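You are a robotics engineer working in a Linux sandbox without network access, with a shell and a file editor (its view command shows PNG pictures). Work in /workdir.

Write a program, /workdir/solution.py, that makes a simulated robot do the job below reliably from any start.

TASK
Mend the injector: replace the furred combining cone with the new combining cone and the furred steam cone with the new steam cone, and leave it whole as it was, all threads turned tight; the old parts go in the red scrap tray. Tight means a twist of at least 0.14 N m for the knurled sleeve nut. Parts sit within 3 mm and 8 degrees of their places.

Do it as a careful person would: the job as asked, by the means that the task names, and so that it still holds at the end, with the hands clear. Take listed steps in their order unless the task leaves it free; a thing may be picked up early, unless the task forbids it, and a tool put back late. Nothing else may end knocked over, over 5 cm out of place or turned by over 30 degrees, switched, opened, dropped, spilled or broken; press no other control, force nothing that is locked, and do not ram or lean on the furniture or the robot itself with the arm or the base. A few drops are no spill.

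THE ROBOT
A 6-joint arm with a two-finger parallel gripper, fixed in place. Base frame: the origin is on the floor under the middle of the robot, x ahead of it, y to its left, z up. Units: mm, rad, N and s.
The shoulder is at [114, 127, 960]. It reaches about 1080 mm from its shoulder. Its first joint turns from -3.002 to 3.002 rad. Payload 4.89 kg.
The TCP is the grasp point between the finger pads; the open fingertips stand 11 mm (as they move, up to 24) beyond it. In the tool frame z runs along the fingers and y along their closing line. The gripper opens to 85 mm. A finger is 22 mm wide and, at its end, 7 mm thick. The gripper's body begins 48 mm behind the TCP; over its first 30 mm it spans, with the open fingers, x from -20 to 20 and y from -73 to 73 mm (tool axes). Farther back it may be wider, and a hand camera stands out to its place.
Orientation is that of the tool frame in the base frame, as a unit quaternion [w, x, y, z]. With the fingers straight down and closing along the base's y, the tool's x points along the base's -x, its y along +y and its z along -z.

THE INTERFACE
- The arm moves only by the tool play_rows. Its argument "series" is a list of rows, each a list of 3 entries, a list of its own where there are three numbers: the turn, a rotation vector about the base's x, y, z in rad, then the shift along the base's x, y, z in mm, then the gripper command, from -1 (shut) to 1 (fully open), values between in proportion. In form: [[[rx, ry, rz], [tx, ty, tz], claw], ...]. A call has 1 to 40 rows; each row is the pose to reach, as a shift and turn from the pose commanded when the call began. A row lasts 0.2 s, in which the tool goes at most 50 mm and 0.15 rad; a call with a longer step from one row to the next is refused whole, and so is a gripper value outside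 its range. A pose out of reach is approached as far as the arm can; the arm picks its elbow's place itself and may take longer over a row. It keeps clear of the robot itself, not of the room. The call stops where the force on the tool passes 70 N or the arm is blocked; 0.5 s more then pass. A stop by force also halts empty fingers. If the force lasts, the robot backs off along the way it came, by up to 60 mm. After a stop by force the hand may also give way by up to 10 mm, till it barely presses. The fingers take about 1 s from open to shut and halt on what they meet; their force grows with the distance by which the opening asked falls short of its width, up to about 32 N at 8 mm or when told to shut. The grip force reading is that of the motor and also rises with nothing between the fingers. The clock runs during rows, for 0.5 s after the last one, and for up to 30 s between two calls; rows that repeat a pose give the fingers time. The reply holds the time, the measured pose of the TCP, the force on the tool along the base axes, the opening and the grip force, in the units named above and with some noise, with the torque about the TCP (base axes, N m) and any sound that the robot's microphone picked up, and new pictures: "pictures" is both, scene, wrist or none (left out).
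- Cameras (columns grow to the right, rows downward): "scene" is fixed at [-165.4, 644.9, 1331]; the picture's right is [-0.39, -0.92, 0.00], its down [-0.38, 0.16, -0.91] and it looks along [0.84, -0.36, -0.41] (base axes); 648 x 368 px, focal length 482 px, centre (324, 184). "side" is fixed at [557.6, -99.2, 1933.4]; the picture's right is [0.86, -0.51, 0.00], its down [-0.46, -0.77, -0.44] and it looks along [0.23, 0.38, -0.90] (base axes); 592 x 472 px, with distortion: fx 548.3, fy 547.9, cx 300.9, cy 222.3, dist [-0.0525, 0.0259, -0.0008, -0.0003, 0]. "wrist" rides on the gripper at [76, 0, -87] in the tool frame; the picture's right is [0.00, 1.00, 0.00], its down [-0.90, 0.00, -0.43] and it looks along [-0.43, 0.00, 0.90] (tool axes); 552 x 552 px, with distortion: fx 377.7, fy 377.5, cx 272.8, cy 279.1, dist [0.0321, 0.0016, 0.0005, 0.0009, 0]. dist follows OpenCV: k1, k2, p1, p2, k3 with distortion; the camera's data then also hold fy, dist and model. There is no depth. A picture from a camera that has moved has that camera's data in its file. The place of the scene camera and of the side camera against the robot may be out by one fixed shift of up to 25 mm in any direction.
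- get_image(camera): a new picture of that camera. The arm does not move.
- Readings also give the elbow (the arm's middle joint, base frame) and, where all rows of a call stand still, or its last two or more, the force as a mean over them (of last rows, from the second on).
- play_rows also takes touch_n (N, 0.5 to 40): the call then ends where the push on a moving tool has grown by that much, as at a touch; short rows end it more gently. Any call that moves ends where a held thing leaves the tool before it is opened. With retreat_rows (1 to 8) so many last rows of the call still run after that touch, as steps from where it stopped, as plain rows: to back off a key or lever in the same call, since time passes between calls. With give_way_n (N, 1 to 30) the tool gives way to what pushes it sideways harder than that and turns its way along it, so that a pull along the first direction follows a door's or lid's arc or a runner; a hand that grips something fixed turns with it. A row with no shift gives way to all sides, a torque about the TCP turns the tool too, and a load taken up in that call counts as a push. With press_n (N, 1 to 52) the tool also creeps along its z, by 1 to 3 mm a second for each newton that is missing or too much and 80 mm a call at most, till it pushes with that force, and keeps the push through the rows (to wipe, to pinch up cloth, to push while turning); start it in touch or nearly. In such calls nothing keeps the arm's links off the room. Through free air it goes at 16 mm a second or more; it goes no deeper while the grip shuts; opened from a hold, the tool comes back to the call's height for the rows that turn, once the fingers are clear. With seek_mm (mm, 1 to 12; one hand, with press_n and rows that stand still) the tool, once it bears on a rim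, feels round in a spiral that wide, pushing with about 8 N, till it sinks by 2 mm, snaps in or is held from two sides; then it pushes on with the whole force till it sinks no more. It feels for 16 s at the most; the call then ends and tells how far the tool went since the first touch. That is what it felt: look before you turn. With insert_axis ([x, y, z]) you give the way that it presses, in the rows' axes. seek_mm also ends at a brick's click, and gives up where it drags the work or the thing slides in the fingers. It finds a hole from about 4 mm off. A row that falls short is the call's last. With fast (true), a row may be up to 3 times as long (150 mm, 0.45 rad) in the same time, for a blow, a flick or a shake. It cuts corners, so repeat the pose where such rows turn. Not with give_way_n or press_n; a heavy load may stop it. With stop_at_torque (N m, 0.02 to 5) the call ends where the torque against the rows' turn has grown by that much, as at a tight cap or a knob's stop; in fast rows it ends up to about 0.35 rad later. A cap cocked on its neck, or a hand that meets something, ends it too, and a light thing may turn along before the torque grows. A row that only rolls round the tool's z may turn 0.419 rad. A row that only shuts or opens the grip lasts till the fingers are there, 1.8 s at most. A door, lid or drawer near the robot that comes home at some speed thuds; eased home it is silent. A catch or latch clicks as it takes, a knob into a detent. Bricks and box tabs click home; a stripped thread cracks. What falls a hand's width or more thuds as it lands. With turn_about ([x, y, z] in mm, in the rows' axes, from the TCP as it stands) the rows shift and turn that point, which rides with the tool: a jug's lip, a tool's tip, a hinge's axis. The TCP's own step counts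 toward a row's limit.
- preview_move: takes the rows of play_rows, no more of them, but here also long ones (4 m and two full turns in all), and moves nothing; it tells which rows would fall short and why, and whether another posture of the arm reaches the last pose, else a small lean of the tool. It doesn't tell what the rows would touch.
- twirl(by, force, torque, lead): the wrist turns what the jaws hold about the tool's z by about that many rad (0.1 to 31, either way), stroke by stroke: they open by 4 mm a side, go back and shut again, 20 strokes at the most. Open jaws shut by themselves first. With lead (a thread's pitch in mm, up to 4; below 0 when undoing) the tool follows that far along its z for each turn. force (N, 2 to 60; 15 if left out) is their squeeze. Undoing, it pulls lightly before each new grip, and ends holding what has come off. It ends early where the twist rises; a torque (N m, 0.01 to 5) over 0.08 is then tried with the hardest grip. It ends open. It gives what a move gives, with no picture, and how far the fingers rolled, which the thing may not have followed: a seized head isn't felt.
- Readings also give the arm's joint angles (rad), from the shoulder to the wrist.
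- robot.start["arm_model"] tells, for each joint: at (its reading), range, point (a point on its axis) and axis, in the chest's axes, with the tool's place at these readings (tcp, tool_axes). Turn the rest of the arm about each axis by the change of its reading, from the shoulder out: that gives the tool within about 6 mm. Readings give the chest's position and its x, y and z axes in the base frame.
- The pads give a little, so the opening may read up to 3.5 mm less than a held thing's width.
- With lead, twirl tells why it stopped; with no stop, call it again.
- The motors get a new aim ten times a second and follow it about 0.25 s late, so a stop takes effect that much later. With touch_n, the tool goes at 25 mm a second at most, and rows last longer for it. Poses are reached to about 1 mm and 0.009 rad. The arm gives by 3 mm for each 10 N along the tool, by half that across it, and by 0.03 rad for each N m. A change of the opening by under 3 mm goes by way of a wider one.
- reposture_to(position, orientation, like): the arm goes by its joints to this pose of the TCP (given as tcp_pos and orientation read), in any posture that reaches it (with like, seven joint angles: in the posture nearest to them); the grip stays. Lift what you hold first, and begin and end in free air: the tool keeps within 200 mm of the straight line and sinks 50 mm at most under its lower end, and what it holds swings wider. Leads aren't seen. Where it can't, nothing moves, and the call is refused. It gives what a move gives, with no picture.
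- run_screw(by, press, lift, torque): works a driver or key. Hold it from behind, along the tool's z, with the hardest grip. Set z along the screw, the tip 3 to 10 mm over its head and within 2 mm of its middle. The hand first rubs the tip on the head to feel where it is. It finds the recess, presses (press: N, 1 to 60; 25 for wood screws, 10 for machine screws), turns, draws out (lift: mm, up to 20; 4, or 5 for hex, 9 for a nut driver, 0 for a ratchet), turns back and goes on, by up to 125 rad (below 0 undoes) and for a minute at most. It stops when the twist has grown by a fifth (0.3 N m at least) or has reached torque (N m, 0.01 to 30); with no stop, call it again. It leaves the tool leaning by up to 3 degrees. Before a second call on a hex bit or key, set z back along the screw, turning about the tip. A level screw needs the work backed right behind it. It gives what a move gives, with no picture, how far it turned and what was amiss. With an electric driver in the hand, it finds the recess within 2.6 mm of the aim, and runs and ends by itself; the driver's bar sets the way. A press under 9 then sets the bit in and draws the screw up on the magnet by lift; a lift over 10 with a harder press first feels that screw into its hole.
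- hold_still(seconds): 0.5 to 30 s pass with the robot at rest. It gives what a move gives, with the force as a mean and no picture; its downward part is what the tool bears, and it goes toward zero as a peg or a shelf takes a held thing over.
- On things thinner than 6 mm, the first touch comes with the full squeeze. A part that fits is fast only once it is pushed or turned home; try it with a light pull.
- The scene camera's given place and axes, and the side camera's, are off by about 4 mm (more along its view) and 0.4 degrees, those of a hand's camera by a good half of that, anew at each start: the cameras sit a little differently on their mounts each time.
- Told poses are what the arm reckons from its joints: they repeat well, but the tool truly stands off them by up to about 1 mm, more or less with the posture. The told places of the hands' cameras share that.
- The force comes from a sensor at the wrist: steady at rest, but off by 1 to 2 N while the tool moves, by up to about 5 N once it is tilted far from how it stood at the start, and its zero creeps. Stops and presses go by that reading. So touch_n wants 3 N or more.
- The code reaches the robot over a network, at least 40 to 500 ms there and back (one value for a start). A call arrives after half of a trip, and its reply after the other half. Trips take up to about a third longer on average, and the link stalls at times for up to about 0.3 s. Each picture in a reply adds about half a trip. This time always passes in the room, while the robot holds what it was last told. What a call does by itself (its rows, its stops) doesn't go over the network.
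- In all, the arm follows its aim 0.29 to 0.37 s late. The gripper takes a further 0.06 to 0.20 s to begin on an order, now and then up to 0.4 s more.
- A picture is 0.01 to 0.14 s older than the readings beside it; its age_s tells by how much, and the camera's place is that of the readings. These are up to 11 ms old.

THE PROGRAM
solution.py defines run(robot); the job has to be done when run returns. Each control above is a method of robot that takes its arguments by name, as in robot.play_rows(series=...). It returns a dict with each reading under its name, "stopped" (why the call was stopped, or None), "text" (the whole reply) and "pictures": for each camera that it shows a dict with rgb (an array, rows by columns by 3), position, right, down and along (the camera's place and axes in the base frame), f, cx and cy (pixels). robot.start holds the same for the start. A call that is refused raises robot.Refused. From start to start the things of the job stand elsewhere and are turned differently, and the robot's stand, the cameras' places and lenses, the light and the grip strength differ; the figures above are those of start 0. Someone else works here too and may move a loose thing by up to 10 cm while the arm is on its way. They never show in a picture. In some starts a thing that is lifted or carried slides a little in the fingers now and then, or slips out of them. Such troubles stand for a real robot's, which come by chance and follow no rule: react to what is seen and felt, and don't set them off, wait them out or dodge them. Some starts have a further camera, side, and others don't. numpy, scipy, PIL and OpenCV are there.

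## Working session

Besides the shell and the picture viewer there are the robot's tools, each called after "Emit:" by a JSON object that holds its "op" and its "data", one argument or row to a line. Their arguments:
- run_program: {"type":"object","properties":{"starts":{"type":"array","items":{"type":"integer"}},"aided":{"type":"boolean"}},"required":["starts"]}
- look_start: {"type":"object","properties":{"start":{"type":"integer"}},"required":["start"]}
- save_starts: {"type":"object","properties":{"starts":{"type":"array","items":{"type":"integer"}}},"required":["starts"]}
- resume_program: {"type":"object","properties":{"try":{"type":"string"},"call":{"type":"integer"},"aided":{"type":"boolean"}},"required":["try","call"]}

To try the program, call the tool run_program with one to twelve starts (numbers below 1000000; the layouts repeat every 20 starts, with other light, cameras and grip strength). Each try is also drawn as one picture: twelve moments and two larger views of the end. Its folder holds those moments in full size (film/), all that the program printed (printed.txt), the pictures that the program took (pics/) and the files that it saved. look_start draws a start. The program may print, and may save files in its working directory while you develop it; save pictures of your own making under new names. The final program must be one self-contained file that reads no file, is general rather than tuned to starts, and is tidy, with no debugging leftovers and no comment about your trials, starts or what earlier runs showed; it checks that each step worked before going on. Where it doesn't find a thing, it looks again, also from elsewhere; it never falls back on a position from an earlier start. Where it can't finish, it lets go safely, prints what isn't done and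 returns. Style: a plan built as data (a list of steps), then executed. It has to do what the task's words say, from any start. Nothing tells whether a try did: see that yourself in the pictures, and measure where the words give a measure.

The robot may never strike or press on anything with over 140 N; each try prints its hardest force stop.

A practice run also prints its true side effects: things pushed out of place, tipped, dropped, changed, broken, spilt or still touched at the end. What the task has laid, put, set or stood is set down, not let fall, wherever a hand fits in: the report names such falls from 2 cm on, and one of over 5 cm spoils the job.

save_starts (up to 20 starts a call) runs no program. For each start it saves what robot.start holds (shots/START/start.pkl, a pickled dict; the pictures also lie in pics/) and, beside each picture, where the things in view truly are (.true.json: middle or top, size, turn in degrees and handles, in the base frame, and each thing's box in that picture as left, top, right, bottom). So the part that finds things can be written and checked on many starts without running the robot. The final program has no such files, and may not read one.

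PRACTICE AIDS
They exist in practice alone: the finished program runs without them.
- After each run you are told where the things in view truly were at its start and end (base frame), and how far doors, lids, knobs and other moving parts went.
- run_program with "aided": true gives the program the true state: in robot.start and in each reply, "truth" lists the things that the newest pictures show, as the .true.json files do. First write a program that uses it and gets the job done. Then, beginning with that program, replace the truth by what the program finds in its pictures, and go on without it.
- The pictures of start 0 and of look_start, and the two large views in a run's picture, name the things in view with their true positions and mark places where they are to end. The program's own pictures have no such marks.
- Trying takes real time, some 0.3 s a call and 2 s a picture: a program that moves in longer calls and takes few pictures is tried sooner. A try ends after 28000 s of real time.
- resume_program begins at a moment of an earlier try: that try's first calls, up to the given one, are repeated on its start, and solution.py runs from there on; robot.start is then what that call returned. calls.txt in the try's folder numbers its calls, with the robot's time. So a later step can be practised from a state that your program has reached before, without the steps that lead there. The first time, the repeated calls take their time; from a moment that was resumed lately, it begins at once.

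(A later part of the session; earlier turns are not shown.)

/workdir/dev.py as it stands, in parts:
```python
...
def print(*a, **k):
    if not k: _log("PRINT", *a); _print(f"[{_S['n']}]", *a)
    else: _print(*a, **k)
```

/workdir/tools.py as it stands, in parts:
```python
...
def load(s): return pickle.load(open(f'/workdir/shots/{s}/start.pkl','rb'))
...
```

```bash
cd /workdir && cat src/3_bench.py src/4_arm.py src/5_planner.py src/7_plan.py; cat build.sh dev.py
```

```text
# ---------------------------------------------------------------- the map of the bench

Post = namedtuple("Post", "top radius")  # an upright cylinder; top is the middle of its upper end


class Bench:
    """What stands where, from a survey: level prisms for large things and posts for small ones."""
    HEIGHT_WEIGHT = 3  # heights are known better than outlines, so a gap above a thing counts more

    def __init__(self, views, centre, height, earlier=None):
        self.views, self.height, self.area = views, height, Area(centre, 480, 1.5)
        self.slabs = {slab: find_slab(views, slab, self.area, height) or earlier and earlier.slabs[slab]
                      for slab in (TRAY, BASE, BOARD)}
        for slab in (TRAY, BASE):
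            if self.slabs[slab] is None:
                raise Mishap(f"the {slab.name} is not in view")
        self.top = earlier.top if earlier else SLEEVE.seat  # of the uppermost face on the injector, over the bench
        foot, along = self.slabs[BASE].centre, level(self.slabs[BASE].yaw)
        self.fixtures = [(shape, Pose(foot + UP * shape.seat, -UP)) for shape in (CASTING, COMBINING, STEAM)]
        self.fixtures.append((BRANCHES, Pose(foot + UP * BRANCHES.seat - along * BRANCHES.length / 2, along)))
        self.map_prisms()
        self.sockets = self.find_sockets()
        self.loose = [Post(spot + UP * 18, 10)
                      for colour in ("brass", "furred") for spot in self.spots(colour, self.fixtures)]

    def spots(self, colour, others):
        """Where small things of this colour lie about, apart from those already known."""
        return [spot for spot in colour_spots(self.views, colour, self.height, others)
                if self.area.look_up(self.searchable, spot) and spot[2] < self.floors(spot).max() + 48]

    def rectangle(self, slab, length, width):
        mask = np.zeros((self.area.size,) * 2, np.uint8)
        if self.slabs[slab] is not None:
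            corners = self.slabs[slab].rim(length, width)
            cv2.fillConvexPoly(mask, cv2.convexHull((16 * self.area.cells(corners)).astype(np.int32)), 1, shift=4)
        return mask > 0

    def distance_to(self, mask):
        return np.minimum(cv2.distanceTransform((~mask).astype(np.uint8), cv2.DIST_L2, 5), 1000) * self.area.step

    def large_patches(self, mask, radius):
        """Those patches of the mask that are somewhere as wide as a disc of this radius."""
        mask = cv2.morphologyEx(mask.astype(np.uint8), cv2.MORPH_OPEN, disc(2))
        _, labels = cv2.connectedComponents(mask)
        return np.isin(labels, np.unique(labels[self.distance_to(mask == 0) > radius]))

    def depth_behind_edge(self, wood):
        """Per cell: how far it lies behind the bench's straight front edge."""
        places = self.area.places(np.moveaxis(np.indices(wood.shape)[::-1], 0, -1))
        normals = level(heading(self.slabs[BASE].centre) + np.arange(-0.9, 0.9, 0.015))[:, :2]
        edges, inner = np.percentile(places[wood][::17] @ normals.T, (0.5, 8), axis=0)
        best = np.argmin(inner - edges)
        return places @ normals[best] - edges[best]

    def map_prisms(self):
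        seen, wood, bluish = sum(np.array([view.flatten(view.free * mask, self.area, self.height)
                                           for mask in (1, view.wood, view.yellowness < -0.15)]) for view in self.views)
        plain = self.large_patches((wood > 0.6 * seen) & (seen > 0.9), 20)
        self.depth = depth = self.depth_behind_edge(plain)
        tray, base, board = (self.rectangle(slab, slab.length, slab.width) for slab in (TRAY, BASE, BOARD))
        inside = self.rectangle(TRAY, TRAY.length - 2 * TRAY_WALL, TRAY.width - 2 * TRAY_WALL)
        pipes = self.rectangle(BASE, BRANCHES.length, 2 * BRANCHES.radius + 4)
        off_slabs = self.distance_to(tray | base | board) > 12
        strange = self.large_patches((wood < 0.7) & (depth > 5) & off_slabs, 15)
        _, regions = cv2.connectedComponents((~strange).astype(np.uint8))
        beyond = regions != self.area.look_up(regions, self.slabs[BASE].centre)
        chip_tray = self.large_patches(bluish > np.maximum(0.7 * seen, 1.5), 12)
        ledge = (self.distance_to(~beyond) < 40) & (self.distance_to(chip_tray) < 15)
        prisms = ((TRAY_FLOOR, tray), (TRAY.height, tray & ~inside), (BASE.height, base), (BOARD.height, board),
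                  (BRANCHES.seat + BRANCHES.radius, pipes), (LEDGE, beyond), (TALL, beyond & ~ledge))
        self.rises = np.array([rise for rise, _ in prisms], np.float32)
        self.distances = np.stack([self.distance_to(mask) - self.distance_to(~mask) for _, mask in prisms], axis=-1)
        self.spare = np.minimum(self.distance_to(~plain), np.minimum(depth, self.distances.min(axis=-1)))
        self.searchable = (depth > -5) & ~beyond & ~pipes

    def find_sockets(self):
        """The board's sockets; of its two ways round, the one that puts them on dark holes."""
        board = self.slabs[BOARD]
        if board is None:
            return []
        ways = [[Post(board.centre + way * along * level(board.yaw) + UP * rise, radius)
                 for along, radius, rise in BOARD_SOCKETS] for way in (1, -1)]
        views = [view for view in self.views if all(view.shows(posts[-1].top) for posts in ways)]
        return min(ways, key=lambda posts: sum(view.sample(view.bright, posts[-1].top + 2 * spokes(UP, 8)).mean()
                                               for view in views))

    def floors(self, spot):
        """Heights of the level surfaces on which something at this spot may rest."""
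        gaps = self.area.look_up(self.distances, spot)
        rises = [rise for rise, gap in zip(self.rises, gaps) if gap < 8 and rise < TRAY.height]
        return self.height + np.array(rises + ([0] if gaps[:-2].min() > -8 else []), float)

    def in_tray(self, point):
        return self.area.look_up(self.distances, point)[0] < 0

    def bare_radius(self, places):
        """How far the bench is bare round each place."""
        return np.min([self.area.look_up(self.spare, places)]
                      + [np.hypot(*(places - post.top)[:, :2].T) - post.radius for post in self.loose], axis=0)

    def forget_loose(self, point, radius):
        self.loose = [post for post in self.loose if np.hypot(*(post.top - point)[:2]) > radius]

    def clearance(self, points, target=None):
        """Distance of each point from all that stands here, bar the posts at the target."""
        rise = self.HEIGHT_WEIGHT * (points[..., 2] - self.height)
        over = rise[..., None] - self.HEIGHT_WEIGHT * self.rises
        least = np.minimum(rise, np.maximum(self.area.look_up(self.distances, points), over).min(axis=-1))
        column = Post(self.slabs[BASE].centre + UP * (self.top + 8), SLEEVE.radius + 1.5)
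        for top, radius in self.sockets + self.loose + [column]:
            if target is None or np.hypot(*(top - target)[:2]) > radius - 3:
                beside = np.hypot(points[..., 0] - top[0], points[..., 1] - top[1]) - radius
                least = np.minimum(least, np.maximum(beside, self.HEIGHT_WEIGHT * (points[..., 2] - top[2])))
        return least

    def sight_room(self, eyes, target):
        """How closely the line of sight from each eye to a target passes by other things."""
        lines = target + unit(eyes - target)[..., None, :] * np.arange(6, 150, 6)[:, None]
        return self.clearance(lines, target).min(axis=-1)

    def tray_spots(self):
        """Points on the tray's floor, well inside its walls; the empty ones, if there are any."""
        spots = self.slabs[TRAY].points(grid((-28, 28, 0), (0, -15, 15))) + UP * TRAY_FLOOR
        return [spot for spot in spots if self.clearance(spot + UP * 10) > 18] or spots


# ---------------------------------------------------------------- the arm

Posture = namedtuple("Posture", "slack turn roll joints")
Load = namedtuple("Load", "part hold")


class Reach:
    """The arm's kinematics in closed form, with its sizes taken from the robot's own model."""
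    NEAREST = 270  # with the forearm's end any nearer, the elbow swings back into the robot's body

    def __init__(self, start):
        model = start["arm_model"]
        points, axes = np.array(model["point"]), np.array(model["axis"])
        base, shoulder, _, elbow, forearm, wrist, flange = points
        self.origin = np.array(start["chest position"]) + base @ np.array(start["chest axes"])
        self.length = sum(np.linalg.norm(np.cross(link, axes[1])) for link in (elbow - shoulder, forearm - elbow))
        self.offset = (wrist - base) @ axes[1]
        self.link = abs((flange - wrist) @ axes[5])
        self.hand = (np.array(model["tcp"]) - wrist) @ axes[6]
        self.roll_limit = model["range"][6][1]

    def posture(self, tool):
        """Reach to spare, first and last joint angle, and the places of the three wrist joints."""
        x, z = tool.axes[..., 0], tool.axes[..., 2]
        wrist = tool.tcp - self.hand * z - self.origin
        radius = np.maximum(np.hypot(wrist[..., 0], wrist[..., 1]), self.offset)
        turn = heading(wrist) - np.arcsin(self.offset / radius)
        side = level(turn + np.pi / 2)
        inward = unit(np.cross(side, z))
        forearm = wrist + self.link * inward - self.offset * side
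        roll = np.arctan2((np.cross(inward, x) * z).sum(axis=-1), (inward * x).sum(axis=-1))
        joints = self.origin + np.stack([wrist, wrist + self.link * inward, forearm], axis=-2)
        slack = np.minimum(self.length - np.linalg.norm(forearm, axis=-1),
                           np.linalg.norm(forearm[..., :2], axis=-1) - self.NEAREST)
        return Posture(slack, turn, roll, joints)

    def above(self, tool, rise):
        """The pose raised by rise, or by as much as the arm can reach."""
        while rise > 0 and self.posture(shifted(tool, UP * rise)).slack < 3:
            rise -= 2
        return shifted(tool, UP * rise)

    def blendable(self, tool):
        """A pose as place, tilt and yaw; the yaw is wound so that the wrist stays in its range."""
        swing = np.cross(-UP, tool.axes[:, 2])
        tilt = swing / np.sinc(np.arccos(np.clip(-tool.axes[2, 2], -1, 1)) / np.pi)
        yaw = heading(Rotation.from_rotvec(-tilt).apply(tool.axes[:, 1])) - np.pi / 2
        posture = self.posture(tool)
        wound = posture.turn - posture.roll
        return np.array([*tool.tcp, *tilt[:2], wound + wrap(yaw - wound)])


def path_through(corners):
    """Tool poses, one row of motion apart, through blendable poses; it lingers at each corner."""
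    states = []
    for start, end in zip(corners, corners[1:]):
        change = end - start
        rows = int(np.ceil(max(np.linalg.norm(change[:3]) / 36, (np.hypot(*change[3:5]) + abs(change[5])) / 0.135)))
        if rows:
            states += list(np.linspace(start, end, rows + 1)[1:]) + [end]
    states = np.array(states or corners[-1:])
    tilts = Rotation.from_rotvec(np.pad(states[:, 3:5], ((0, 0), (0, 1)))).as_matrix()
    return ToolPose(states[:, :3], tilts @ tool_axes(states[:, 5]))


class Arm:
    """The robot's controls, the newest readings and what the hand holds."""
    STILL = (np.zeros(3), np.zeros(3))
    GIVE = 0.3  # mm for each N along the tool

    def __init__(self, robot):
        self.robot, self.reading = robot, robot.start
        self.claw, self.load = 1.0, None
        self.eye = (np.array(robot.start["pictures"]["wrist"]["position"]) - self.tool.tcp) @ self.tool.axes
        self.aim = self.tool.tcp  # where the TCP was last told to be; friction and loads keep it a little off that

    @property
    def tool(self):
        w, x, y, z = self.reading["orientation"]
        return ToolPose(np.array(self.reading["tcp_pos"], float), Rotation.from_quat([x, y, z, w]).as_matrix())

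    @property
    def opening(self):
        return self.reading["gripper_width"]

    def command(self, control, **arguments):
        """Make one call; gives why it stopped early, or None."""
        try:
            self.reading = getattr(self.robot, control)(**arguments)
        except self.robot.Refused as refusal:
            raise Mishap(f"a move was refused ({refusal})") from refusal
        return self.reading["stopped"]

    def play(self, rows, **options):
        series = [[np.asarray(turn).tolist(), np.asarray(shift).tolist(), self.claw] for turn, shift in rows]
        stopped = self.command("play_rows", series=series, **options)
        self.aim = self.tool.tcp if stopped else self.aim + series[-1][1]
        if self.load and stopped:
            self.command("hold_still", seconds=0.6)
        if self.load and not self.spans(self.load.hold, 4):
            part, hold = self.load
            self.set_opening(hold.jaws)
            raise Mishap(f"the {part.name} slipped out of the fingers")
        return stopped

    def spans(self, hold, tolerance):
        return abs(self.opening - hold.width) < tolerance

    def follow(self, path):
        while len(path.tcp):
            start = self.tool
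            turns = Rotation.from_matrix(path.axes[:40] @ start.axes.T).as_rotvec()
            count = np.append(np.linalg.norm(turns, axis=1) > 2.8, True).argmax()
            if stopped := self.play(zip(turns[:count], path.tcp[:count] - start.tcp)):
                raise Mishap(f"a move was stopped ({stopped})")
            if np.linalg.norm(self.tool.tcp - path.tcp[count - 1]) > 8:
                raise Mishap("the arm fell short of its goal")
            path = entry(path, slice(count, None))

    def slide_to(self, goal, step, **options):
        """Line up with the goal, then go straight up or down to it; gives why it stopped, or None."""
        start = self.tool
        turn, shift = Rotation.from_matrix(goal.axes @ start.axes.T).as_rotvec(), goal.tcp - start.tcp
        count = int(np.clip(np.ceil(abs(shift[2]) / step), 1, 38))
        return self.play([(turn, shift * (1, 1, share)) for share in np.linspace(0, 1, count + 1)], **options)

    def feel_to(self, goal, step):
        """Go down to the goal unless something is touched; tells whether it was."""
        return self.slide_to(goal, step, touch_n=TOUCH_FORCE) is not None

    def press(self, force, **options):
        self.play([self.STILL] * 6, press_n=force, insert_axis=[0, 0, -1], **options)
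        self.aim = np.append(self.aim[:2], self.tool.tcp[2] - force * self.GIVE)

    def set_opening(self, opening):
        self.load, claw = None, float(np.clip(opening / 42.5 - 1, -1, 1))
        if claw != self.claw:
            self.claw = claw
            self.play([self.STILL])

    def roll(self, start, angle, rise, rows, **options):
        """Aim at a start, then turn the hand about the upright while it rises; gives why it stopped, or None."""
        return self.play([(UP * angle * share, start + UP * rise * share - self.aim)
                          for share in np.linspace(0, 1, rows)], **options)

    def gives_to_pull(self):
        """Pull lightly upwards; the hand stays up only if what it holds comes along."""
< truncated lines 274-354 >
...m.tool).roll
        return 0.03 * np.minimum(room, 30) - 0.15 * (np.abs(roll) + np.abs(roll - present))

    def route(self, goal):
        """The shortest of a few ways up, round and down again that keeps clear; a load stays over the bench."""
        ends = np.array([self.reach.blendable(self.arm.tool), self.reach.blendable(goal)])
        injector = self.bench.slabs[BASE].centre
        open_air = injector - 200 * level(heading(injector))

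        def cost(path):
            tightness = np.maximum(18 - self.room(shifted(path, -UP * 22), (self.arm.opening,), headroom=22), 0)
            overhang = np.maximum(60 - self.bench.area.look_up(self.bench.depth, path.tcp), 0)
            return len(path.tcp) + 0.02 * (tightness ** 2).sum() + 0.03 * bool(self.arm.load) * overhang.sum()

        ways = []
        for rise in (0, 130, 180, 240, 340):
            raised = ends.copy()
            raised[:, 2] = np.maximum(raised[:, 2], self.bench.height + rise)
            ways += [raised, raised[:1], raised[1:]]
            for pull in (0.3, 0.7):
                pulled = raised.copy()
                pulled[:, :2] += pull * (open_air[:2] - raised[:, :2])
                ways += [pulled, [raised[0], *pulled, raised[1]]]
        return min((path_through([ends[0], *way, ends[1]]) for way in ways), key=cost)

    def vantages(self, target, count):
        """Poses from which the camera sees the target unhindered, from differing sides."""
        yaw, lean, *offset = grid(ALL_ROUND[::2], (0, 0.3, -0.3, 0.55, -0.55), (30, 75), (0, 50, -50), (75, 120)).T
        axes = tool_axes(yaw, lean)
        tools = ToolPose(target - np.einsum("nij,jn->ni", axes, offset), axes)
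        sights = tools.tcp + axes @ self.arm.eye - target
        room = self.room(shifted(tools, -UP * 22), (self.arm.opening,), headroom=22)
        merit = (np.minimum(room, 18) / 4 + np.minimum(self.bench.sight_room(target + sights, target), 14) / 6
                 - np.linalg.norm(sights, axis=1) / 100 - np.abs(lean) + self.ease(tools, room))
        for _ in range(count):
            best = merit.argmax()
            yield entry(tools, best)
            merit -= 3 * np.maximum(1 - np.linalg.norm(unit(sights) - unit(sights[best]), axis=1) / 0.75, 0)

    def rate(self, grips, shape, pose, most_cant, least_room):
        """Merit of each grip: room for the hand, pad on the head, and few new grips needed to get the cant down."""
        tools, width, stretch, drawback = grips
        along = (pose.at + np.linspace(*stretch, 30)[:, None] * pose.axis - tools.tcp[:, None]) @ tools.axes
        inside = fingertip(width) - along[..., 2]
        gripped = ((np.abs(along[..., 0]) < PAD_HALF_WIDTH) & (inside > 1) & (inside < PAD_LENGTH)).mean(axis=1)
        cant = np.arccos(np.clip(tools.axes[..., 2] @ pose.axis, -1, 1))
        regrips = sum(cant > limit for limit in set(np.maximum(most_cant, (0, MOST_CANT, MOST_CANT + np.pi / 2))))
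        room = self.room(tools, (width, width + JAW_GAP), middle(shape, pose), HOVER)
        merit = (np.where(room > 0, np.minimum(room, 4.5), 2 * room - 6) + 4 * np.minimum(gripped, 0.7)
                 - 1.5 * cant - 0.5 * (cant > 0.05) - 4 * regrips
                 - drawback - 8 * np.abs(tools.axes[:, 2, 1]) + self.ease(tools, room))
        return np.where((room > least_room) & (gripped > 0.25), merit, -np.inf)

    def grasp(self, shape, pose, most_cant, balked=None):
        """The best way to grip a part from above, or None; after a grip that balked, a roomy one across it."""
        kinds = [upright_grips] if is_upright(pose) else [side_grips] if is_on_end(pose) else [side_grips, end_grips]
        options = []
        for grips in (kind(shape, pose) for kind in kinds):
            merit = self.rate(grips, shape, pose, most_cant, 0 if balked else -6)
            if balked:
                merit -= 8 * (np.abs(grips.tools.axes[..., 1] @ balked.axes[:, 1]) > 0.85)
            options.append((merit.max(), entry(grips.tools, merit.argmax())))
        merit, tool = max(options, key=lambda option: option[0])
        return tool if merit > -np.inf else None

    def stroke(self, shape, pose):
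        """Where to put the shut fingertips on a part, and how to draw them, to drag it into the open."""
        yaw, aside, bearing = grid(ALL_ROUND, (0, 4, -4, 7, -7), heading(pose.axis) + ALL_ROUND[::2]).T
        centre, along = middle(shape, pose), level(heading(pose.axis))
        over_head = crest(shape, pose) - pose.axis * (1, 1, 0) * (shape.length - shape.head) / 2
        starts, strokes = fingers_at(over_head, tool_axes(yaw), aside, 0), 25 * level(bearing)
        moves = 0.3 * strokes + 0.7 * np.outer(strokes @ along, along)  # sideways it only rolls a little
        room = np.minimum(*[self.room(shifted(starts, way - 2 * UP), (0,), centre, HOVER) for way in (0, strokes)])
        track = centre + np.multiply.outer((0.3, 0.6, 1), moves)
        freedom = np.minimum(*[self.bench.clearance(track + end * shape.length * along, centre) for end in (0.5, -0.5)])
        merit = 5 * np.minimum(room, 1.5) + freedom.mean(axis=0) - np.abs(aside) / 4 + self.ease(starts, room)
        return entry(starts, merit.argmax()), strokes[merit.argmax()]

    def upright(self, hold, at, sweep=0.0):
        """The best pose that stands what is held at a place, with room to turn it by sweep."""
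        yaw, turned = grid(ALL_ROUND, np.linspace(0, sweep, 9 if sweep else 1)).T
        tools = carrying(hold, Pose(at, -UP), level(yaw + turned))
        room = self.room(tools, (hold.jaws,), at, HOVER / 2)
        merit = (np.minimum(room, 6) + self.ease(tools, room)).reshape(len(ALL_ROUND), -1).min(axis=1)
        return entry(tools, np.flatnonzero(turned == 0)[merit.argmax()])

    def spare_spots(self, count):
        """Points on the bare bench, near the injector and within easy reach, with much room round them."""
        near = self.bench.slabs[BASE].centre
        places = near + grid(*[np.arange(-300, 301, 8)] * 2, [0])
        slack = self.reach.posture(ToolPose(places + UP * (SLEEVE.length + HOVER), tool_axes(heading(places)))).slack
        merit = (np.minimum(self.bench.bare_radius(places), 42) + 3 * np.minimum(slack - 10, 0)
                 + np.minimum(self.bench.area.look_up(self.bench.depth, places), 100) / 6
                 - np.linalg.norm(places - near, axis=1) / 20)
        spots = []
        for _ in range(count):
            spots.append(places[merit.argmax()])
            merit[np.linalg.norm(places - spots[-1], axis=1) < 32] = -np.inf
        return spots

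    def placement(self, spots):
        """The best tool pose to set what is held on one of the spots: standing, else handy for the next grip."""
        shape, hold, options = self.arm.load.part.shape, self.arm.load.hold, []
        for (rank, spot), angle in itertools.product(enumerate(spots), ALL_ROUND):
            ways = ((-UP, 3, tool_axes(angle)),
                    (level(angle), 0, tool_axes(angle + np.pi, -STEEPEST_LEAN)),
                    (-level(angle), 0, tool_axes(angle, -STEEPEST_LEAN)),
                    (UP, -20, tool_axes(angle, -STEEPEST_LEAN)))
            for axis, liking, next_axes in ways:
                tool = carrying(hold, resting(shape, spot, axis, spot[2]), level(angle + np.pi / 2))
                if -tool.axes[2, 2] > np.cos(MOST_CANT):
                    options.append((*tool, spot + UP * 16 - 24 * next_axes[:, 2], next_axes, liking - 0.1 * rank))
        tcp, axes, next_tcp, next_axes, liking = map(np.array, zip(*options))
        tools = kept_above(ToolPose(tcp, axes), spots[0][2], hold.jaws)
        room = self.room(tools, (hold.width, hold.jaws), headroom=HOVER)
        next_room = self.room(ToolPose(next_tcp, next_axes), (shape.width + JAW_GAP,), headroom=HOVER)
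        merit = (2 * np.minimum(room, 4) + np.clip(next_room, -10, 20) / 3 + liking
                 - 0.2 * (tools.tcp - tcp)[:, 2] + self.ease(tools, room))
        return entry(tools, merit.argmax())


# ---------------------------------------------------------------- the plan

Step = namedtuple("Step", "text action arguments")

PLAN = [
    Step("find the injector and map the bench", Job.find_bench, ()),
    Step("calibrate the wrist camera", Job.calibrate, ()),
    Step("find the new combining cone", Job.locate, (NEW_COMBINING,)),
    Step("find the new steam cone", Job.locate, (NEW_STEAM,)),
    Step("unscrew the sleeve nut and stand it aside", Job.park, (NUT,)),
    Step("put the furred steam cone in the scrap tray", Job.scrap, (OLD_STEAM,)),
    Step("put the furred combining cone in the scrap tray", Job.scrap, (OLD_COMBINING,)),
    Step("fit the new combining cone", Job.fit, (NEW_COMBINING,)),
    Step("fit the new steam cone", Job.fit, (NEW_STEAM,)),
    Step("screw the sleeve nut on tight", Job.screw_on, (NUT,)),
    Step("take the hand clear", Job.withdraw, ()),
]


def carry_out(job, step):
    """Try a step until it has worked, looking afresh after each mishap; tells whether it has."""
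    for attempt in range(ATTEMPTS):
        try:
            if attempt:
                job.regroup()
            step.action(job, *step.arguments)
            return True
        except Mishap as mishap:
            print(f"{step.text}: {mishap}")
    return False


def run(robot):
    job = Job(robot)
    for index, step in enumerate(PLAN):
        if not carry_out(job, step):
            carry_out(job, PLAN[-1])
            print("Not done: " + "; ".join(left.text for left in PLAN[index:]))
            return
    print("The injector is mended.")
#!/bin/bash
cd /workdir; cat src/[1-7]*.py > solution.py
for x in "$@"; do cat $x.py >> solution.py; done
python3 -c "import ast;ast.parse(open('solution.py').read())" && wc -l solution.py


# ================================================================ development logging
import pickle as _pk, time as _tm
np.set_printoptions(precision=2, suppress=True, linewidth=220)
_S = {"n": 0, "truth": {}, "job": None, "t": 0}
def _log(*a):
    with open("log.txt", "a") as f: print(*a, file=f)
def _fmt(x):
    if isinstance(x, (Part, Slab)): return x.name
    if isinstance(x, Shape): return f"shape{x.length}"
    if isinstance(x, ToolPose):
        if x.tcp.ndim > 1: return f"path[{len(x.tcp)}]"
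        return f"<{x.tcp.round(1)} yaw{np.degrees(heading(x.axes[:,1])-np.pi/2):.0f} tilt{np.degrees(np.arccos(np.clip(-x.axes[2,2],-1,1))):.0f}>"
    if isinstance(x, View): return f"v{x._n}"
    if isinstance(x, Hold): return f"Hold({x.at.round(2)},{np.degrees(x.cant):.1f}deg,w{x.width})"
    if isinstance(x, (list, tuple)): return "(" + ", ".join(map(_fmt, x[:7])) + ")"
    if isinstance(x, (float, np.floating)): return f"{x:.3f}"
    if isinstance(x, Area) or (isinstance(x, np.ndarray) and x.size > 12): return ""
    if isinstance(x, (Job, Planner, Bench, Arm)) or callable(x): return ""
    return str(x)
def _trace(owner, name, enter=False):
    f = owner[name] if isinstance(owner, dict) else getattr(owner, name)
    def g(*a, **k):
        if enter: _log(f"== {name}", _fmt(a))
        t = _tm.process_time(); r = f(*a, **k)
        if not enter: _log(f"   . {name}", _fmt(a), "->", _fmt(r), f"[{_tm.process_time()-t:.1f}s]" if _tm.process_time()-t > 0.5 else "")
        return r
    owner.__setitem__(name, g) if isinstance(owner, dict) else setattr(owner, name, g)
for _n in ("spot_rings", "triangulate", "solve_mount", "fit_part", "find_bench_height", "right_way_round"): _trace(globals(), _n)
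for _n in ("grasp", "upright", "placement", "stroke"): _trace(Planner, _n)
_trace(View, "share")
for _n in ("pick", "survey", "sight_injector", "inspect", "set_down", "bring_onto_injector", "check_seated", "drag_clear", "draw_nearer", "regroup", "withdraw"): _trace(Job, _n, True)
for _n in ("feel_top", "last_look"): _trace(Job, _n)
_view_init = View.__init__
def _vi(self, picture, tool, opening, optics):
    _view_init(self, picture, tool, opening, optics); self._n = _S["n"]
    _pk.dump(dict(pic={**picture, "rgb": cv2.imencode(".png", picture["rgb"])[1]}, tool=tuple(tool), opening=opening, mount=optics.mount.copy(), cast=optics.cast, truth=dict(_S["truth"])), open(f"v{self._n}.pkl", "wb"))
View.__init__ = _vi
_adopt = Job.adopt
def _ad(self, bench):
    _adopt(self, bench)
    _log("   . bench", bench.height, {s.name: p and (p.centre[:2].round(1).tolist(), round(float(np.degrees(p.yaw)))) for s, p in bench.slabs.items()}, [p.top.round().tolist() for p in bench.loose], "mount", self.optics.mount * [1, 1, 1, 1e3, 1e3, 1e3], "views", [v._n for v in bench.views])
Job.adopt = _ad
_route = Planner.route
def _rt(self, goal):
    p = _route(self, goal); r = self.room(p, (self.arm.opening,))
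    if self.arm.load and len(p.tcp) > 2: _log("   . carry rows", len(p.tcp), "top", p.tcp[:, 2].max().round())
    if r.min() < 3: _log("   ! route room", r.min().round(0), "at", r.argmin(), "of", len(r))
    return p
Planner.route = _rt
_room = Planner.grasp
def _gr(self, shape, pose, most, shun=None):
    g = _room(self, shape, pose, most, shun)
    if g is None: return g
    h = hold_of(g, shape, pose)
    _log("   . room", self.room(ToolPose(g.tcp[None], g.axes[None]), (h.width, h.jaws), middle(shape, pose), HOVER), _fmt(h))
    return g
Planner.grasp = _gr
_cmd = Arm.command
def _c(self, control, **k):
    r = _cmd(self, control, **k); R = self.reading; _S["n"] += 1
    o = {a: b for a, b in k.items() if a not in ("series", "insert_axis")}
    tr = ""
    if R.get("pictures") and R.get("truth"):
        _S["truth"].update({t["name"]: t for t in R["truth"]})
        if self.load:
            for t in R["truth"]:
                if t["name"].endswith(self.load.part.name):
                    _log("   . TRUE HOLD middle", ((np.array(t["centre"]) - self.tool.tcp) @ self.tool.axes).round(1), "believed", (self.load.hold.at + self.load.hold.axis * self.load.part.shape.length / 2).round(1), "tilt", t["tilt"], "believed", round(float(np.degrees(np.arccos(np.clip(-held_pose(self.tool, self.load.hold).axis[2], -1, 1))))))
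        tr = "|| " + " ".join(f"[{t['name'].replace(' cone','').replace('knurled sleeve ','').replace('combining','comb')} {t['centre']} t{t['tilt']}]" for t in R["truth"] if t["name"].endswith(("cone", "sleeve nut", "injector body")) and "centre" in t)
    extra = " ".join(l for l in R["text"].split("\n") if not l.startswith(("chest", "elbow", "joint", "orient", "t:", "tcp", "ft_", "gripper", "grasp", "mean", "stopped", "pictures", "wrist")))[:260]
    _log(f"{_S['n']} t{R['t']:.0f} {control[:4]}{len(k.get('series', ''))} {o or ''} {_fmt(self.tool)} roll{R['joint angles'][-1]:.2f} w{R['gripper_width']} F{R['ft_force']} T{R['ft_torque'][2]}", ("STOP " + r[:70]) if r else "", extra, tr)
    return r
Arm.command = _c
_co = carry_out
def carry_out(job, step):
    _log("#####", step.text); return _co(job, step)
_print = print
def print(*a, **k):
    if not k: _log("PRINT", *a); _print(f"[{_S['n']}]", *a)
    else: _print(*a, **k)
```

```bash
cd /workdir && sed -n 55,135p runs/025_start49/calls.txt | cut -c1-200
```

```text
55 110.3 s play_rows
56 112.5 s play_rows
57 115.8 s play_rows
58 117.2 s play_rows
59 121.1 s play_rows
60 122.4 s play_rows
61 123.3 s play_rows
62 124.5 s play_rows
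63 127.8 s play_rows
64 129.1 s play_rows
65 133.1 s play_rows
66 134.5 s play_rows
67 135.4 s play_rows
68 137.2 s play_rows
69 140.5 s play_rows
70 141.8 s play_rows
71 145.7 s play_rows
72 147.1 s play_rows
73 148.0 s play_rows
74 149.7 s play_rows
75 153.1 s play_rows
76 154.8 s play_rows
77 158.7 s play_rows
78 160.0 s play_rows
79 161.0 s play_rows
80 162.1 s play_rows
81 165.4 s play_rows
82 166.9 s play_rows
83 170.9 s play_rows
84 172.2 s play_rows
85 174.5 s play_rows
86 180.1 s play_rows
87 182.9 s play_rows
88 184.1 s hold_still
89 186.4 s play_rows
90 189.4 s play_rows
91 190.3 s play_rows
92 192.2 s play_rows
93 193.1 s play_rows
94 194.9 s play_rows
95 195.9 s play_rows
96 197.7 s play_rows
97 198.6 s play_rows
98 200.4 s play_rows
99 201.4 s play_rows
100 205.3 s play_rows
101 208.1 s play_rows
102 209.3 s hold_still
103 211.6 s play_rows
104 214.2 s play_rows
105 215.2 s play_rows
106 217.0 s play_rows
107 217.9 s play_rows
108 219.8 s play_rows
109 220.7 s play_rows
110 222.5 s play_rows
111 223.4 s play_rows
112 225.3 s play_rows
113 226.2 s play_rows
114 230.8 s play_rows
115 233.6 s play_rows
116 234.7 s hold_still
117 237.1 s play_rows
118 239.9 s play_rows
119 240.8 s play_rows
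120 242.6 s play_rows
121 243.6 s play_rows
122 245.4 s play_rows
123 246.3 s play_rows
124 248.2 s play_rows
125 249.1 s play_rows
126 250.9 s play_rows
127 251.9 s play_rows
128 256.1 s play_rows
129 258.9 s play_rows
130 260.1 s hold_still
131 262.4 s play_rows
132 265.4 s play_rows
133 266.3 s play_rows
134 268.2 s play_rows
135 269.1 s play_rows
```

```bash
cd /workdir && sed -n 128,160p src/4_arm.py; sed -n 1,62p src/5_planner.py; cat fault*.py; cat lg; python3 -c "
import cv2,glob,numpy as np
fs=sorted(glob.glob('runs/025_start49/pics/*wrist.png'))
i=[k for k,f in enumerate(fs) if '064_' in f][0]
ims=[cv2.resize(cv2.imread(f),(368,368)) for f in fs[i:i+8]]
cv2.imwrite('viz/s49.png',np.vstack([np.hstack(ims[:4]),np.hstack(ims[4:8])]))
print(fs[i:i+8])
"
```

```text
        """Go down to the goal unless something is touched; tells whether it was."""
        return self.slide_to(goal, step, touch_n=TOUCH_FORCE) is not None

    def press(self, force, **options):
        self.play([self.STILL] * 6, press_n=force, insert_axis=[0, 0, -1], **options)
        self.aim = np.append(self.aim[:2], self.tool.tcp[2] - force * self.GIVE)

    def set_opening(self, opening):
        self.load, claw = None, float(np.clip(opening / 42.5 - 1, -1, 1))
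        if claw != self.claw:
            self.claw = claw
            self.play([self.STILL])

    def roll(self, start, angle, rise, rows, **options):
        """Aim at a start, then turn the hand about the upright while it rises; gives why it stopped, or None."""
        return self.play([(UP * angle * share, start + UP * rise * share - self.aim)
                          for share in np.linspace(0, 1, rows)], **options)

    def gives_to_pull(self):
        """Pull lightly upwards; the hand stays up only if what it holds comes along."""
        before = self.tool.tcp[2]
        self.play([(np.zeros(3), UP * rise) for rise in (1.2, 2.4, 3.6)])
        if self.tool.tcp[2] > before + 2:
            return True
        self.play([(np.zeros(3), -UP * 3.6)])
        return False

    def picture(self):
        self.play([self.STILL], pictures="wrist")
        return self.reading["pictures"]["wrist"]


# ---------------------------------------------------------------- choosing poses and ways

ALL_ROUND = np.arange(0, 2 * np.pi, np.pi / 12)
STEEPEST_LEAN = 0.8
WRIST_SHELL = 62 * np.vstack([spokes(UP, 8), 0.7 * (spokes(UP, 8) - UP), -UP])

Grips = namedtuple("Grips", "tools width stretch drawback")  # stretch: how far down the part the pads are to bear


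def fingers_at(points, axes, aside, width):
    """Tool poses whose fingertips' edge, shut to this width, runs through the points, aside of its middle."""
    return ToolPose(points - axes[..., 0] * aside[:, None] - axes[..., 2] * fingertip(width), axes)


def upright_grips(shape, pose):
    """Ways to grip a standing part; the middle of the pads is best."""
    leans = (0, 0.17, -0.17, 0.35, -0.35, 0.55, -0.55)
    yaw, lean, depth, aside = grid(ALL_ROUND, leans, shape.depths, (0, 6, -6)).T
    tools = fingers_at(pose.at + depth[:, None] * pose.axis, tool_axes(yaw, lean), aside, shape.width)
    return Grips(tools, shape.width, (0, shape.head), np.abs(aside) / 10)


def side_grips(shape, pose):
    """Ways to grip the sides of a part that lies or stands on its face; near the face is best."""
    yaws, leans = heading(pose.axis) + np.array([0, np.pi]), STEEPEST_LEAN * np.linspace(-1, 1, 9)
    rolls = ALL_ROUND[:12] if is_on_end(pose) else (0, 0.2, -0.2, 0.4, -0.4)
    yaw, lean, roll, depth = grid(yaws, leans, rolls, shape.head * np.array([0.1, 0.35, 0.55, 0.75, 1, 1.3])).T
    axes = Rotation.from_rotvec(roll[:, None] * pose.axis).as_matrix() @ tool_axes(yaw, lean)
    points = pose.at + depth[:, None] * pose.axis - 9 * UP
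    tools = fingers_at(points, axes, PAD_HALF_WIDTH * np.sign(lean.round(3)), shape.width)
    tools = kept_above(tools, underside(shape, pose), shape.width + JAW_GAP)
    return Grips(tools, shape.width, (0, shape.head), depth / 20)


def end_grips(shape, pose):
    """Ways to grip a lying part by its two ends, for when it lies against a wall."""
    yaws = heading(pose.axis) + grid((np.pi / 2, -np.pi / 2), (0, 0.2, -0.2)).sum(axis=1)
    yaw, lean, aside = grid(yaws, (0, 0.12, -0.12), np.arange(-7.5, 8, 1.5)).T
    tools = fingers_at(middle(shape, pose) - UP * shape.radius, tool_axes(yaw, lean), aside, shape.length)
    tools = kept_above(tools, underside(shape, pose), shape.length)
    drawback = 3 + (aside / 4) ** 2 + 8 * np.abs(np.cos(yaw - heading(pose.axis)))
    return Grips(tools, shape.length, (shape.length, shape.length), drawback)


class Planner:
    """Rates candidate tool poses by the room they leave and picks the best."""

    def __init__(self, arm, reach, bench):
        self.arm, self.reach, self.bench = arm, reach, bench

    def room(self, tools, openings, target=None, headroom=0):
        """Per pose: the least margin to the things about, to full stretch and to the wrist's stop."""
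        hand = hand_points(*map(round, openings))
        posture = self.reach.posture(tools)
        shells = (posture.joints[:, :, None] + WRIST_SHELL).reshape(len(tools.tcp), -1, 3)
        padding = np.append(hand[:, 2] < -15, np.ones(shells.shape[1])).astype(np.float32)
        clearances = []
        for first in range(0, len(shells), 200):
            (tcp, axes), shell = entry(tools, slice(first, first + 200)), shells[first:first + 200]
            points = np.concatenate([tcp[:, None] + hand @ axes.transpose(0, 2, 1), shell], axis=1, dtype=np.float32)
            points[..., 2] -= 7 * padding
            clearances.append((self.bench.clearance(points, target) - 3 * padding).min(axis=1))


_follow = Arm.follow
def _fo(self, path):
    F = _S.setdefault("fault", None)
    if F is None:
        rng = np.random.default_rng(int(self.robot.start["pictures"]["scene"]["rgb"].astype(np.int64).sum()))
        F = _S["fault"] = {"rng": rng, "left": [[NUT, int(rng.integers(2))], [PARTS[1 + int(rng.integers(4))], 0]]}
        _log("   . FAULTS", [(p.name, k) for p, k in F["left"]])
    for f in F["left"]:
        if self.load and f[0] is self.load.part and len(path.tcp) > 3:
            f[1] -= 1
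            if f[1] < 0:
                F["left"].remove(f)
                cut = int(len(path.tcp) * F["rng"].uniform(0.3, 0.9)) + 1
                _follow(self, entry(path, slice(0, cut)))
                load = self.load
                self.set_opening(load.hold.jaws); self.set_opening(0); self.load = load
                print("INJECTED DROP", load.part.name, self.tool.tcp.round())
                self.play([self.STILL])
    return _follow(self, path)
Arm.follow = _fo


_lower = Job.lower
def _lo(self, goal, margin):
    F = _S.setdefault("fault", None)
    if F is None:
        rng = np.random.default_rng(int(self.arm.robot.start["pictures"]["scene"]["rgb"].astype(np.int64).sum()))
        F = _S["fault"] = {"rng": rng, "left": [PARTS[i] for i in rng.choice(5, 2, replace=False, p=[.3, .15, .15, .2, .2])]}
        _log("   . FAULTS", [p.name for p in F["left"]])
    load, rng = self.arm.load, F["rng"]
    if load.part in F["left"]:
        F["left"].remove(load.part)
        b = self.bench
        for _ in range(200):
            slab = [TRAY, BASE, BASE, BOARD][rng.integers(4)]
            if not b.slabs[slab]: continue
            spot = b.slabs[slab].points(rng.uniform(-0.62, 0.62, 2) * (slab.length, slab.width))
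            if b.area.look_up(b.depth, spot) < 70: continue
            tool = ToolPose(spot + UP * (slab.height + rng.uniform(75, 115)), tool_axes(heading(spot) + rng.uniform(-1.5, 1.5), rng.uniform(-0.5, 0.5)))
            if self.planner.room(ToolPose(tool.tcp[None] - UP * 22, tool.axes[None]), (40,), headroom=30)[0] > 8: break
        self.go(tool)
        self.arm.set_opening(load.hold.jaws); self.arm.set_opening(0); self.arm.load = load
        print("INJECTED DROP", load.part.name, slab.name, self.arm.tool.tcp.round())
        self.arm.play([Arm.STILL])
    return _lower(self, goal, margin)
Job.lower = _lo


_lower = Job.lower
def _lo(self, goal, margin):
    F = _S.setdefault("fault", None)
    if F is None:
        rng = np.random.default_rng(int(self.arm.robot.start["pictures"]["scene"]["rgb"].astype(np.int64).sum()))
        F = _S["fault"] = {"rng": rng, "left": [PARTS[i] for i in rng.choice(5, 3, replace=False, p=[.25, .15, .15, .2, .25])]}
        _log("   . FAULTS", [p.name for p in F["left"]])
    load, rng = self.arm.load, F["rng"]
    if load.part in F["left"]:
        F["left"].remove(load.part)
        b, shape = self.bench, load.part.shape
        for _ in range(600):
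            slab = [TRAY, TRAY, BASE, BOARD, BOARD][rng.integers(5)]
            if not b.slabs[slab]: continue
            gap = -(shape.radius + 9) if slab is TRAY else shape.radius + 4
            u, s = rng.uniform(-0.25, 0.25), rng.choice([-1, 1])
            if rng.random() < 0.5: place, ang = (u * slab.length, s * (slab.width / 2 + gap)), 0
            else: place, ang = (s * (slab.length / 2 + gap), u * slab.width), np.pi / 2
            spot = b.slabs[slab].points(np.array(place)); ang += b.slabs[slab].yaw + np.pi * rng.integers(2)
            if b.area.look_up(b.depth, spot) < 90: continue
            axis = lying_axis(ang, rng.uniform(0.6, 0.8))
            tool = carrying(load.hold, resting(shape, spot, axis, b.height + slab.height + 4), level(ang + np.pi / 2 * rng.choice([-1, 1])))
            if tool.axes[2, 2] > -0.55: continue
            if self.planner.room(ToolPose(tool.tcp[None], tool.axes[None]), (load.hold.jaws,), headroom=HOVER)[0] > 2: break
        else:
            return _lower(self, goal, margin)
        self.go(self.reach.above(tool, HOVER)); self.arm.feel_to(tool, 4)
        self.arm.set_opening(load.hold.jaws); self.rise(); self.arm.set_opening(0); self.arm.load = load
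        print("INJECTED DROP", load.part.name, slab.name, self.arm.tool.tcp.round())
        self.arm.play([Arm.STILL])
    return _lower(self, goal, margin)
Job.lower = _lo


_lower = Job.lower
def _lo(self, goal, margin):
    F = _S.setdefault("fault", None)
    if F is None:
        rng = np.random.default_rng(int(self.arm.robot.start["pictures"]["scene"]["rgb"].astype(np.int64).sum()))
        F = _S["fault"] = {"rng": rng, "left": [PARTS[i] for i in rng.choice(5, 2, replace=False, p=[.2, .0, .0, .4, .4])]}
        _log("   . FAULTS", [p.name for p in F["left"]])
    load, rng = self.arm.load, F["rng"]
    if load.part in F["left"]:
        F["left"].remove(load.part)
        b, shape = self.bench, load.part.shape
        for _ in range(600):
            slab = TRAY
            place = rng.choice([-1, 1], 2) * (np.array([slab.length, slab.width]) / 2 - shape.radius - rng.uniform(9, 16, 2))
            spot = b.slabs[slab].points(place); ang = rng.uniform(0, 2 * np.pi)
            if b.area.look_up(b.depth, spot) < 90: continue
            axis = lying_axis(ang, rng.uniform(0.6, 0.8))
            tool = carrying(load.hold, resting(shape, spot, axis, b.height + slab.height + 4), level(ang + np.pi / 2 * rng.choice([-1, 1])))
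            if tool.axes[2, 2] > -0.55: continue
            if self.planner.room(ToolPose(tool.tcp[None], tool.axes[None]), (load.hold.jaws,), headroom=HOVER)[0] > 2: break
        else:
            return _lower(self, goal, margin)
        self.go(self.reach.above(tool, HOVER)); self.arm.feel_to(tool, 4)
        self.arm.set_opening(load.hold.jaws); self.rise(); self.arm.set_opening(0); self.arm.load = load
        print("INJECTED DROP", load.part.name, slab.name, self.arm.tool.tcp.round())
        self.arm.play([Arm.STILL])
    return _lower(self, goal, margin)
Job.lower = _lo
#!/usr/bin/env python3
# lg run from to [t]  -> compact log
import sys,re,glob
run,a,b=sys.argv[1],int(sys.argv[2]),int(sys.argv[3]); opt=sys.argv[4] if len(sys.argv)>4 else ''
n=0
for l in open(f'/workdir/runs/{run}/log.txt'):
    l=l.rstrip(); m=re.match(r'(\d+) t',l)
    if m: n=int(m[1])
    if not a<=n<=b: continue
    if m:
        l,_,tr=l.partition('||')
        l=l.replace("{'pictures': 'wrist'}",'PIC').replace('the force on the tool changed by as much as was ask','touch').replace('stopped in ','').replace("{'touch_n': 4}",'T4')
        if 'q' in opt and not any(k in l for k in ('STOP','press','T4')) and not ('PIC' in l and 't' in opt): continue
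        if 'q' in opt and re.search(r' 120[3-6]\.|  ?124[3-6]\.',l) and 'STOP' not in l: continue
        if 'f' not in opt: l=re.sub(r' F\[.*?\]','',l)
        if 't' in opt:
            key=sys.argv[5] if len(sys.argv)>5 else ''
            l+=' '.join(x for x in re.findall(r'\[[a-z ]+ \[.*?\] t\d+\]',tr) if key in x).replace('.0','')
    elif 'q' in opt and any(k in l for k in ('spot_rings','. upright')): continue
    l=re.sub(r'fit_part \(\((v\d+).*?\), ([a-z ]+),.*->',r'fit_part \1 \2 ->',l)
    l=re.sub(r' +',' ',l).replace('(, ','(').replace('[ ','[')
    print(l[:230])
['runs/025_start49/pics/064_wrist.png', 'runs/025_start49/pics/117_wrist.png', 'runs/025_start49/pics/119_wrist.png', 'runs/025_start49/pics/122_wrist.png', 'runs/025_start49/pics/124_wrist.png', 'runs/025_start49/pics/126_wrist.png', 'runs/025_start49/pics/133_wrist.png', 'runs/025_start49/pics/136_wrist.png']
```

View /workdir/viz/s49.png

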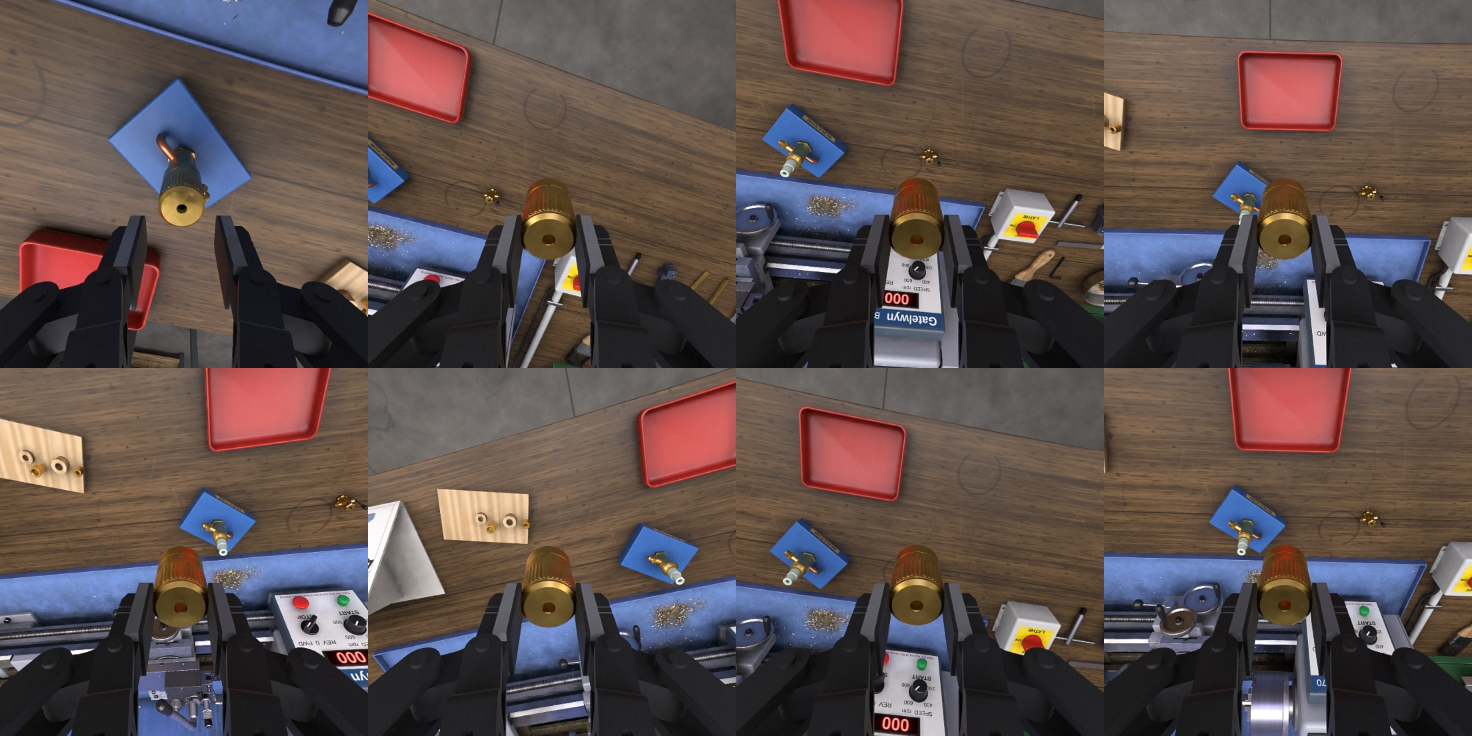

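```bash
cd /workdir && sed -n 60,78p src/5_planner.py; cat > t60.py <<'EOF'
import json,cv2,numpy as np
exec(open('final_a.py').read())
for n in ('117','122','136'):
    f=f'runs/025_start49/pics/{n}_wrist'
    j=json.load(open(f+'.json')); print(j.keys())
    pic={**j,'rgb':cv2.imread(f+'.png')[...,::-1].copy()}
    print({k:v for k,v in j.items()})
    break
EOF
python3 t60.py; ls runs | tail -60 | tr '\n' ' '; grep -l "TRUE HOLD" runs/*/log.txt | wc -l
```

```text
            points = np.concatenate([tcp[:, None] + hand @ axes.transpose(0, 2, 1), shell], axis=1, dtype=np.float32)
            points[..., 2] -= 7 * padding
            clearances.append((self.bench.clearance(points, target) - 3 * padding).min(axis=1))
        slack = self.reach.posture(shifted(tools, UP * headroom)).slack
        return np.min([np.concatenate(clearances), slack - 5,
                       100 * (self.reach.roll_limit - 0.1 - np.abs(posture.roll))], axis=0)

    def ease(self, tools, room):
        """A mild liking for ample room and for a wrist that is unwound and has little to turn."""
        roll, present = self.reach.posture(tools).roll, self.reach.posture(self.arm.tool).roll
        return 0.03 * np.minimum(room, 30) - 0.15 * (np.abs(roll) + np.abs(roll - present))

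    def route(self, goal):
        """The shortest of a few ways up, round and down again that keeps clear; a load stays over the bench."""
        ends = np.array([self.reach.blendable(self.arm.tool), self.reach.blendable(goal)])
        injector = self.bench.slabs[BASE].centre
        open_air = injector - 200 * level(heading(injector))

        def cost(path):
dict_keys(['position', 'right', 'down', 'along', 'f', 'cx', 'cy', 'fy', 'dist', 'model', 'age_s'])
{'position': [306.4, 611.7, 1291.9], 'right': [-0.8934, 0.4493, -0.0039], 'down': [0.4032, 0.8054, 0.4343], 'along': [0.1983, 0.3864, -0.9008], 'f': 377.7, 'cx': 272.8, 'cy': 279.1, 'fy': 377.5, 'dist': [0.0321, 0.0016, 0.0005, 0.0009, 0], 'model': 'radial', 'age_s': 0.045}
018_start21 018_start22 018_start23 018_start24 018_start27 018_start28 018_start29 019_start27 020_start32 020_start34 020_start35 020_start36 020_start37 020_start38 020_start39 020_start40 021_start21 021_start24 021_start29 021_start32 021_start35 021_start37 021_start38 021_start40 022_start21 022_start24 022_start29 022_start32 022_start35 022_start37 022_start38 022_start40 023_start21 023_start22 023_start23 023_start25 023_start26 023_start27 023_start28 023_start30 024_start22 024_start25 024_start26 024_start28 024_start31 024_start33 024_start34 024_start36 025_start41 025_start42 025_start43 025_start44 025_start45 025_start46 025_start47 025_start48 025_start49 025_start50 025_start52 025_start53 67
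```

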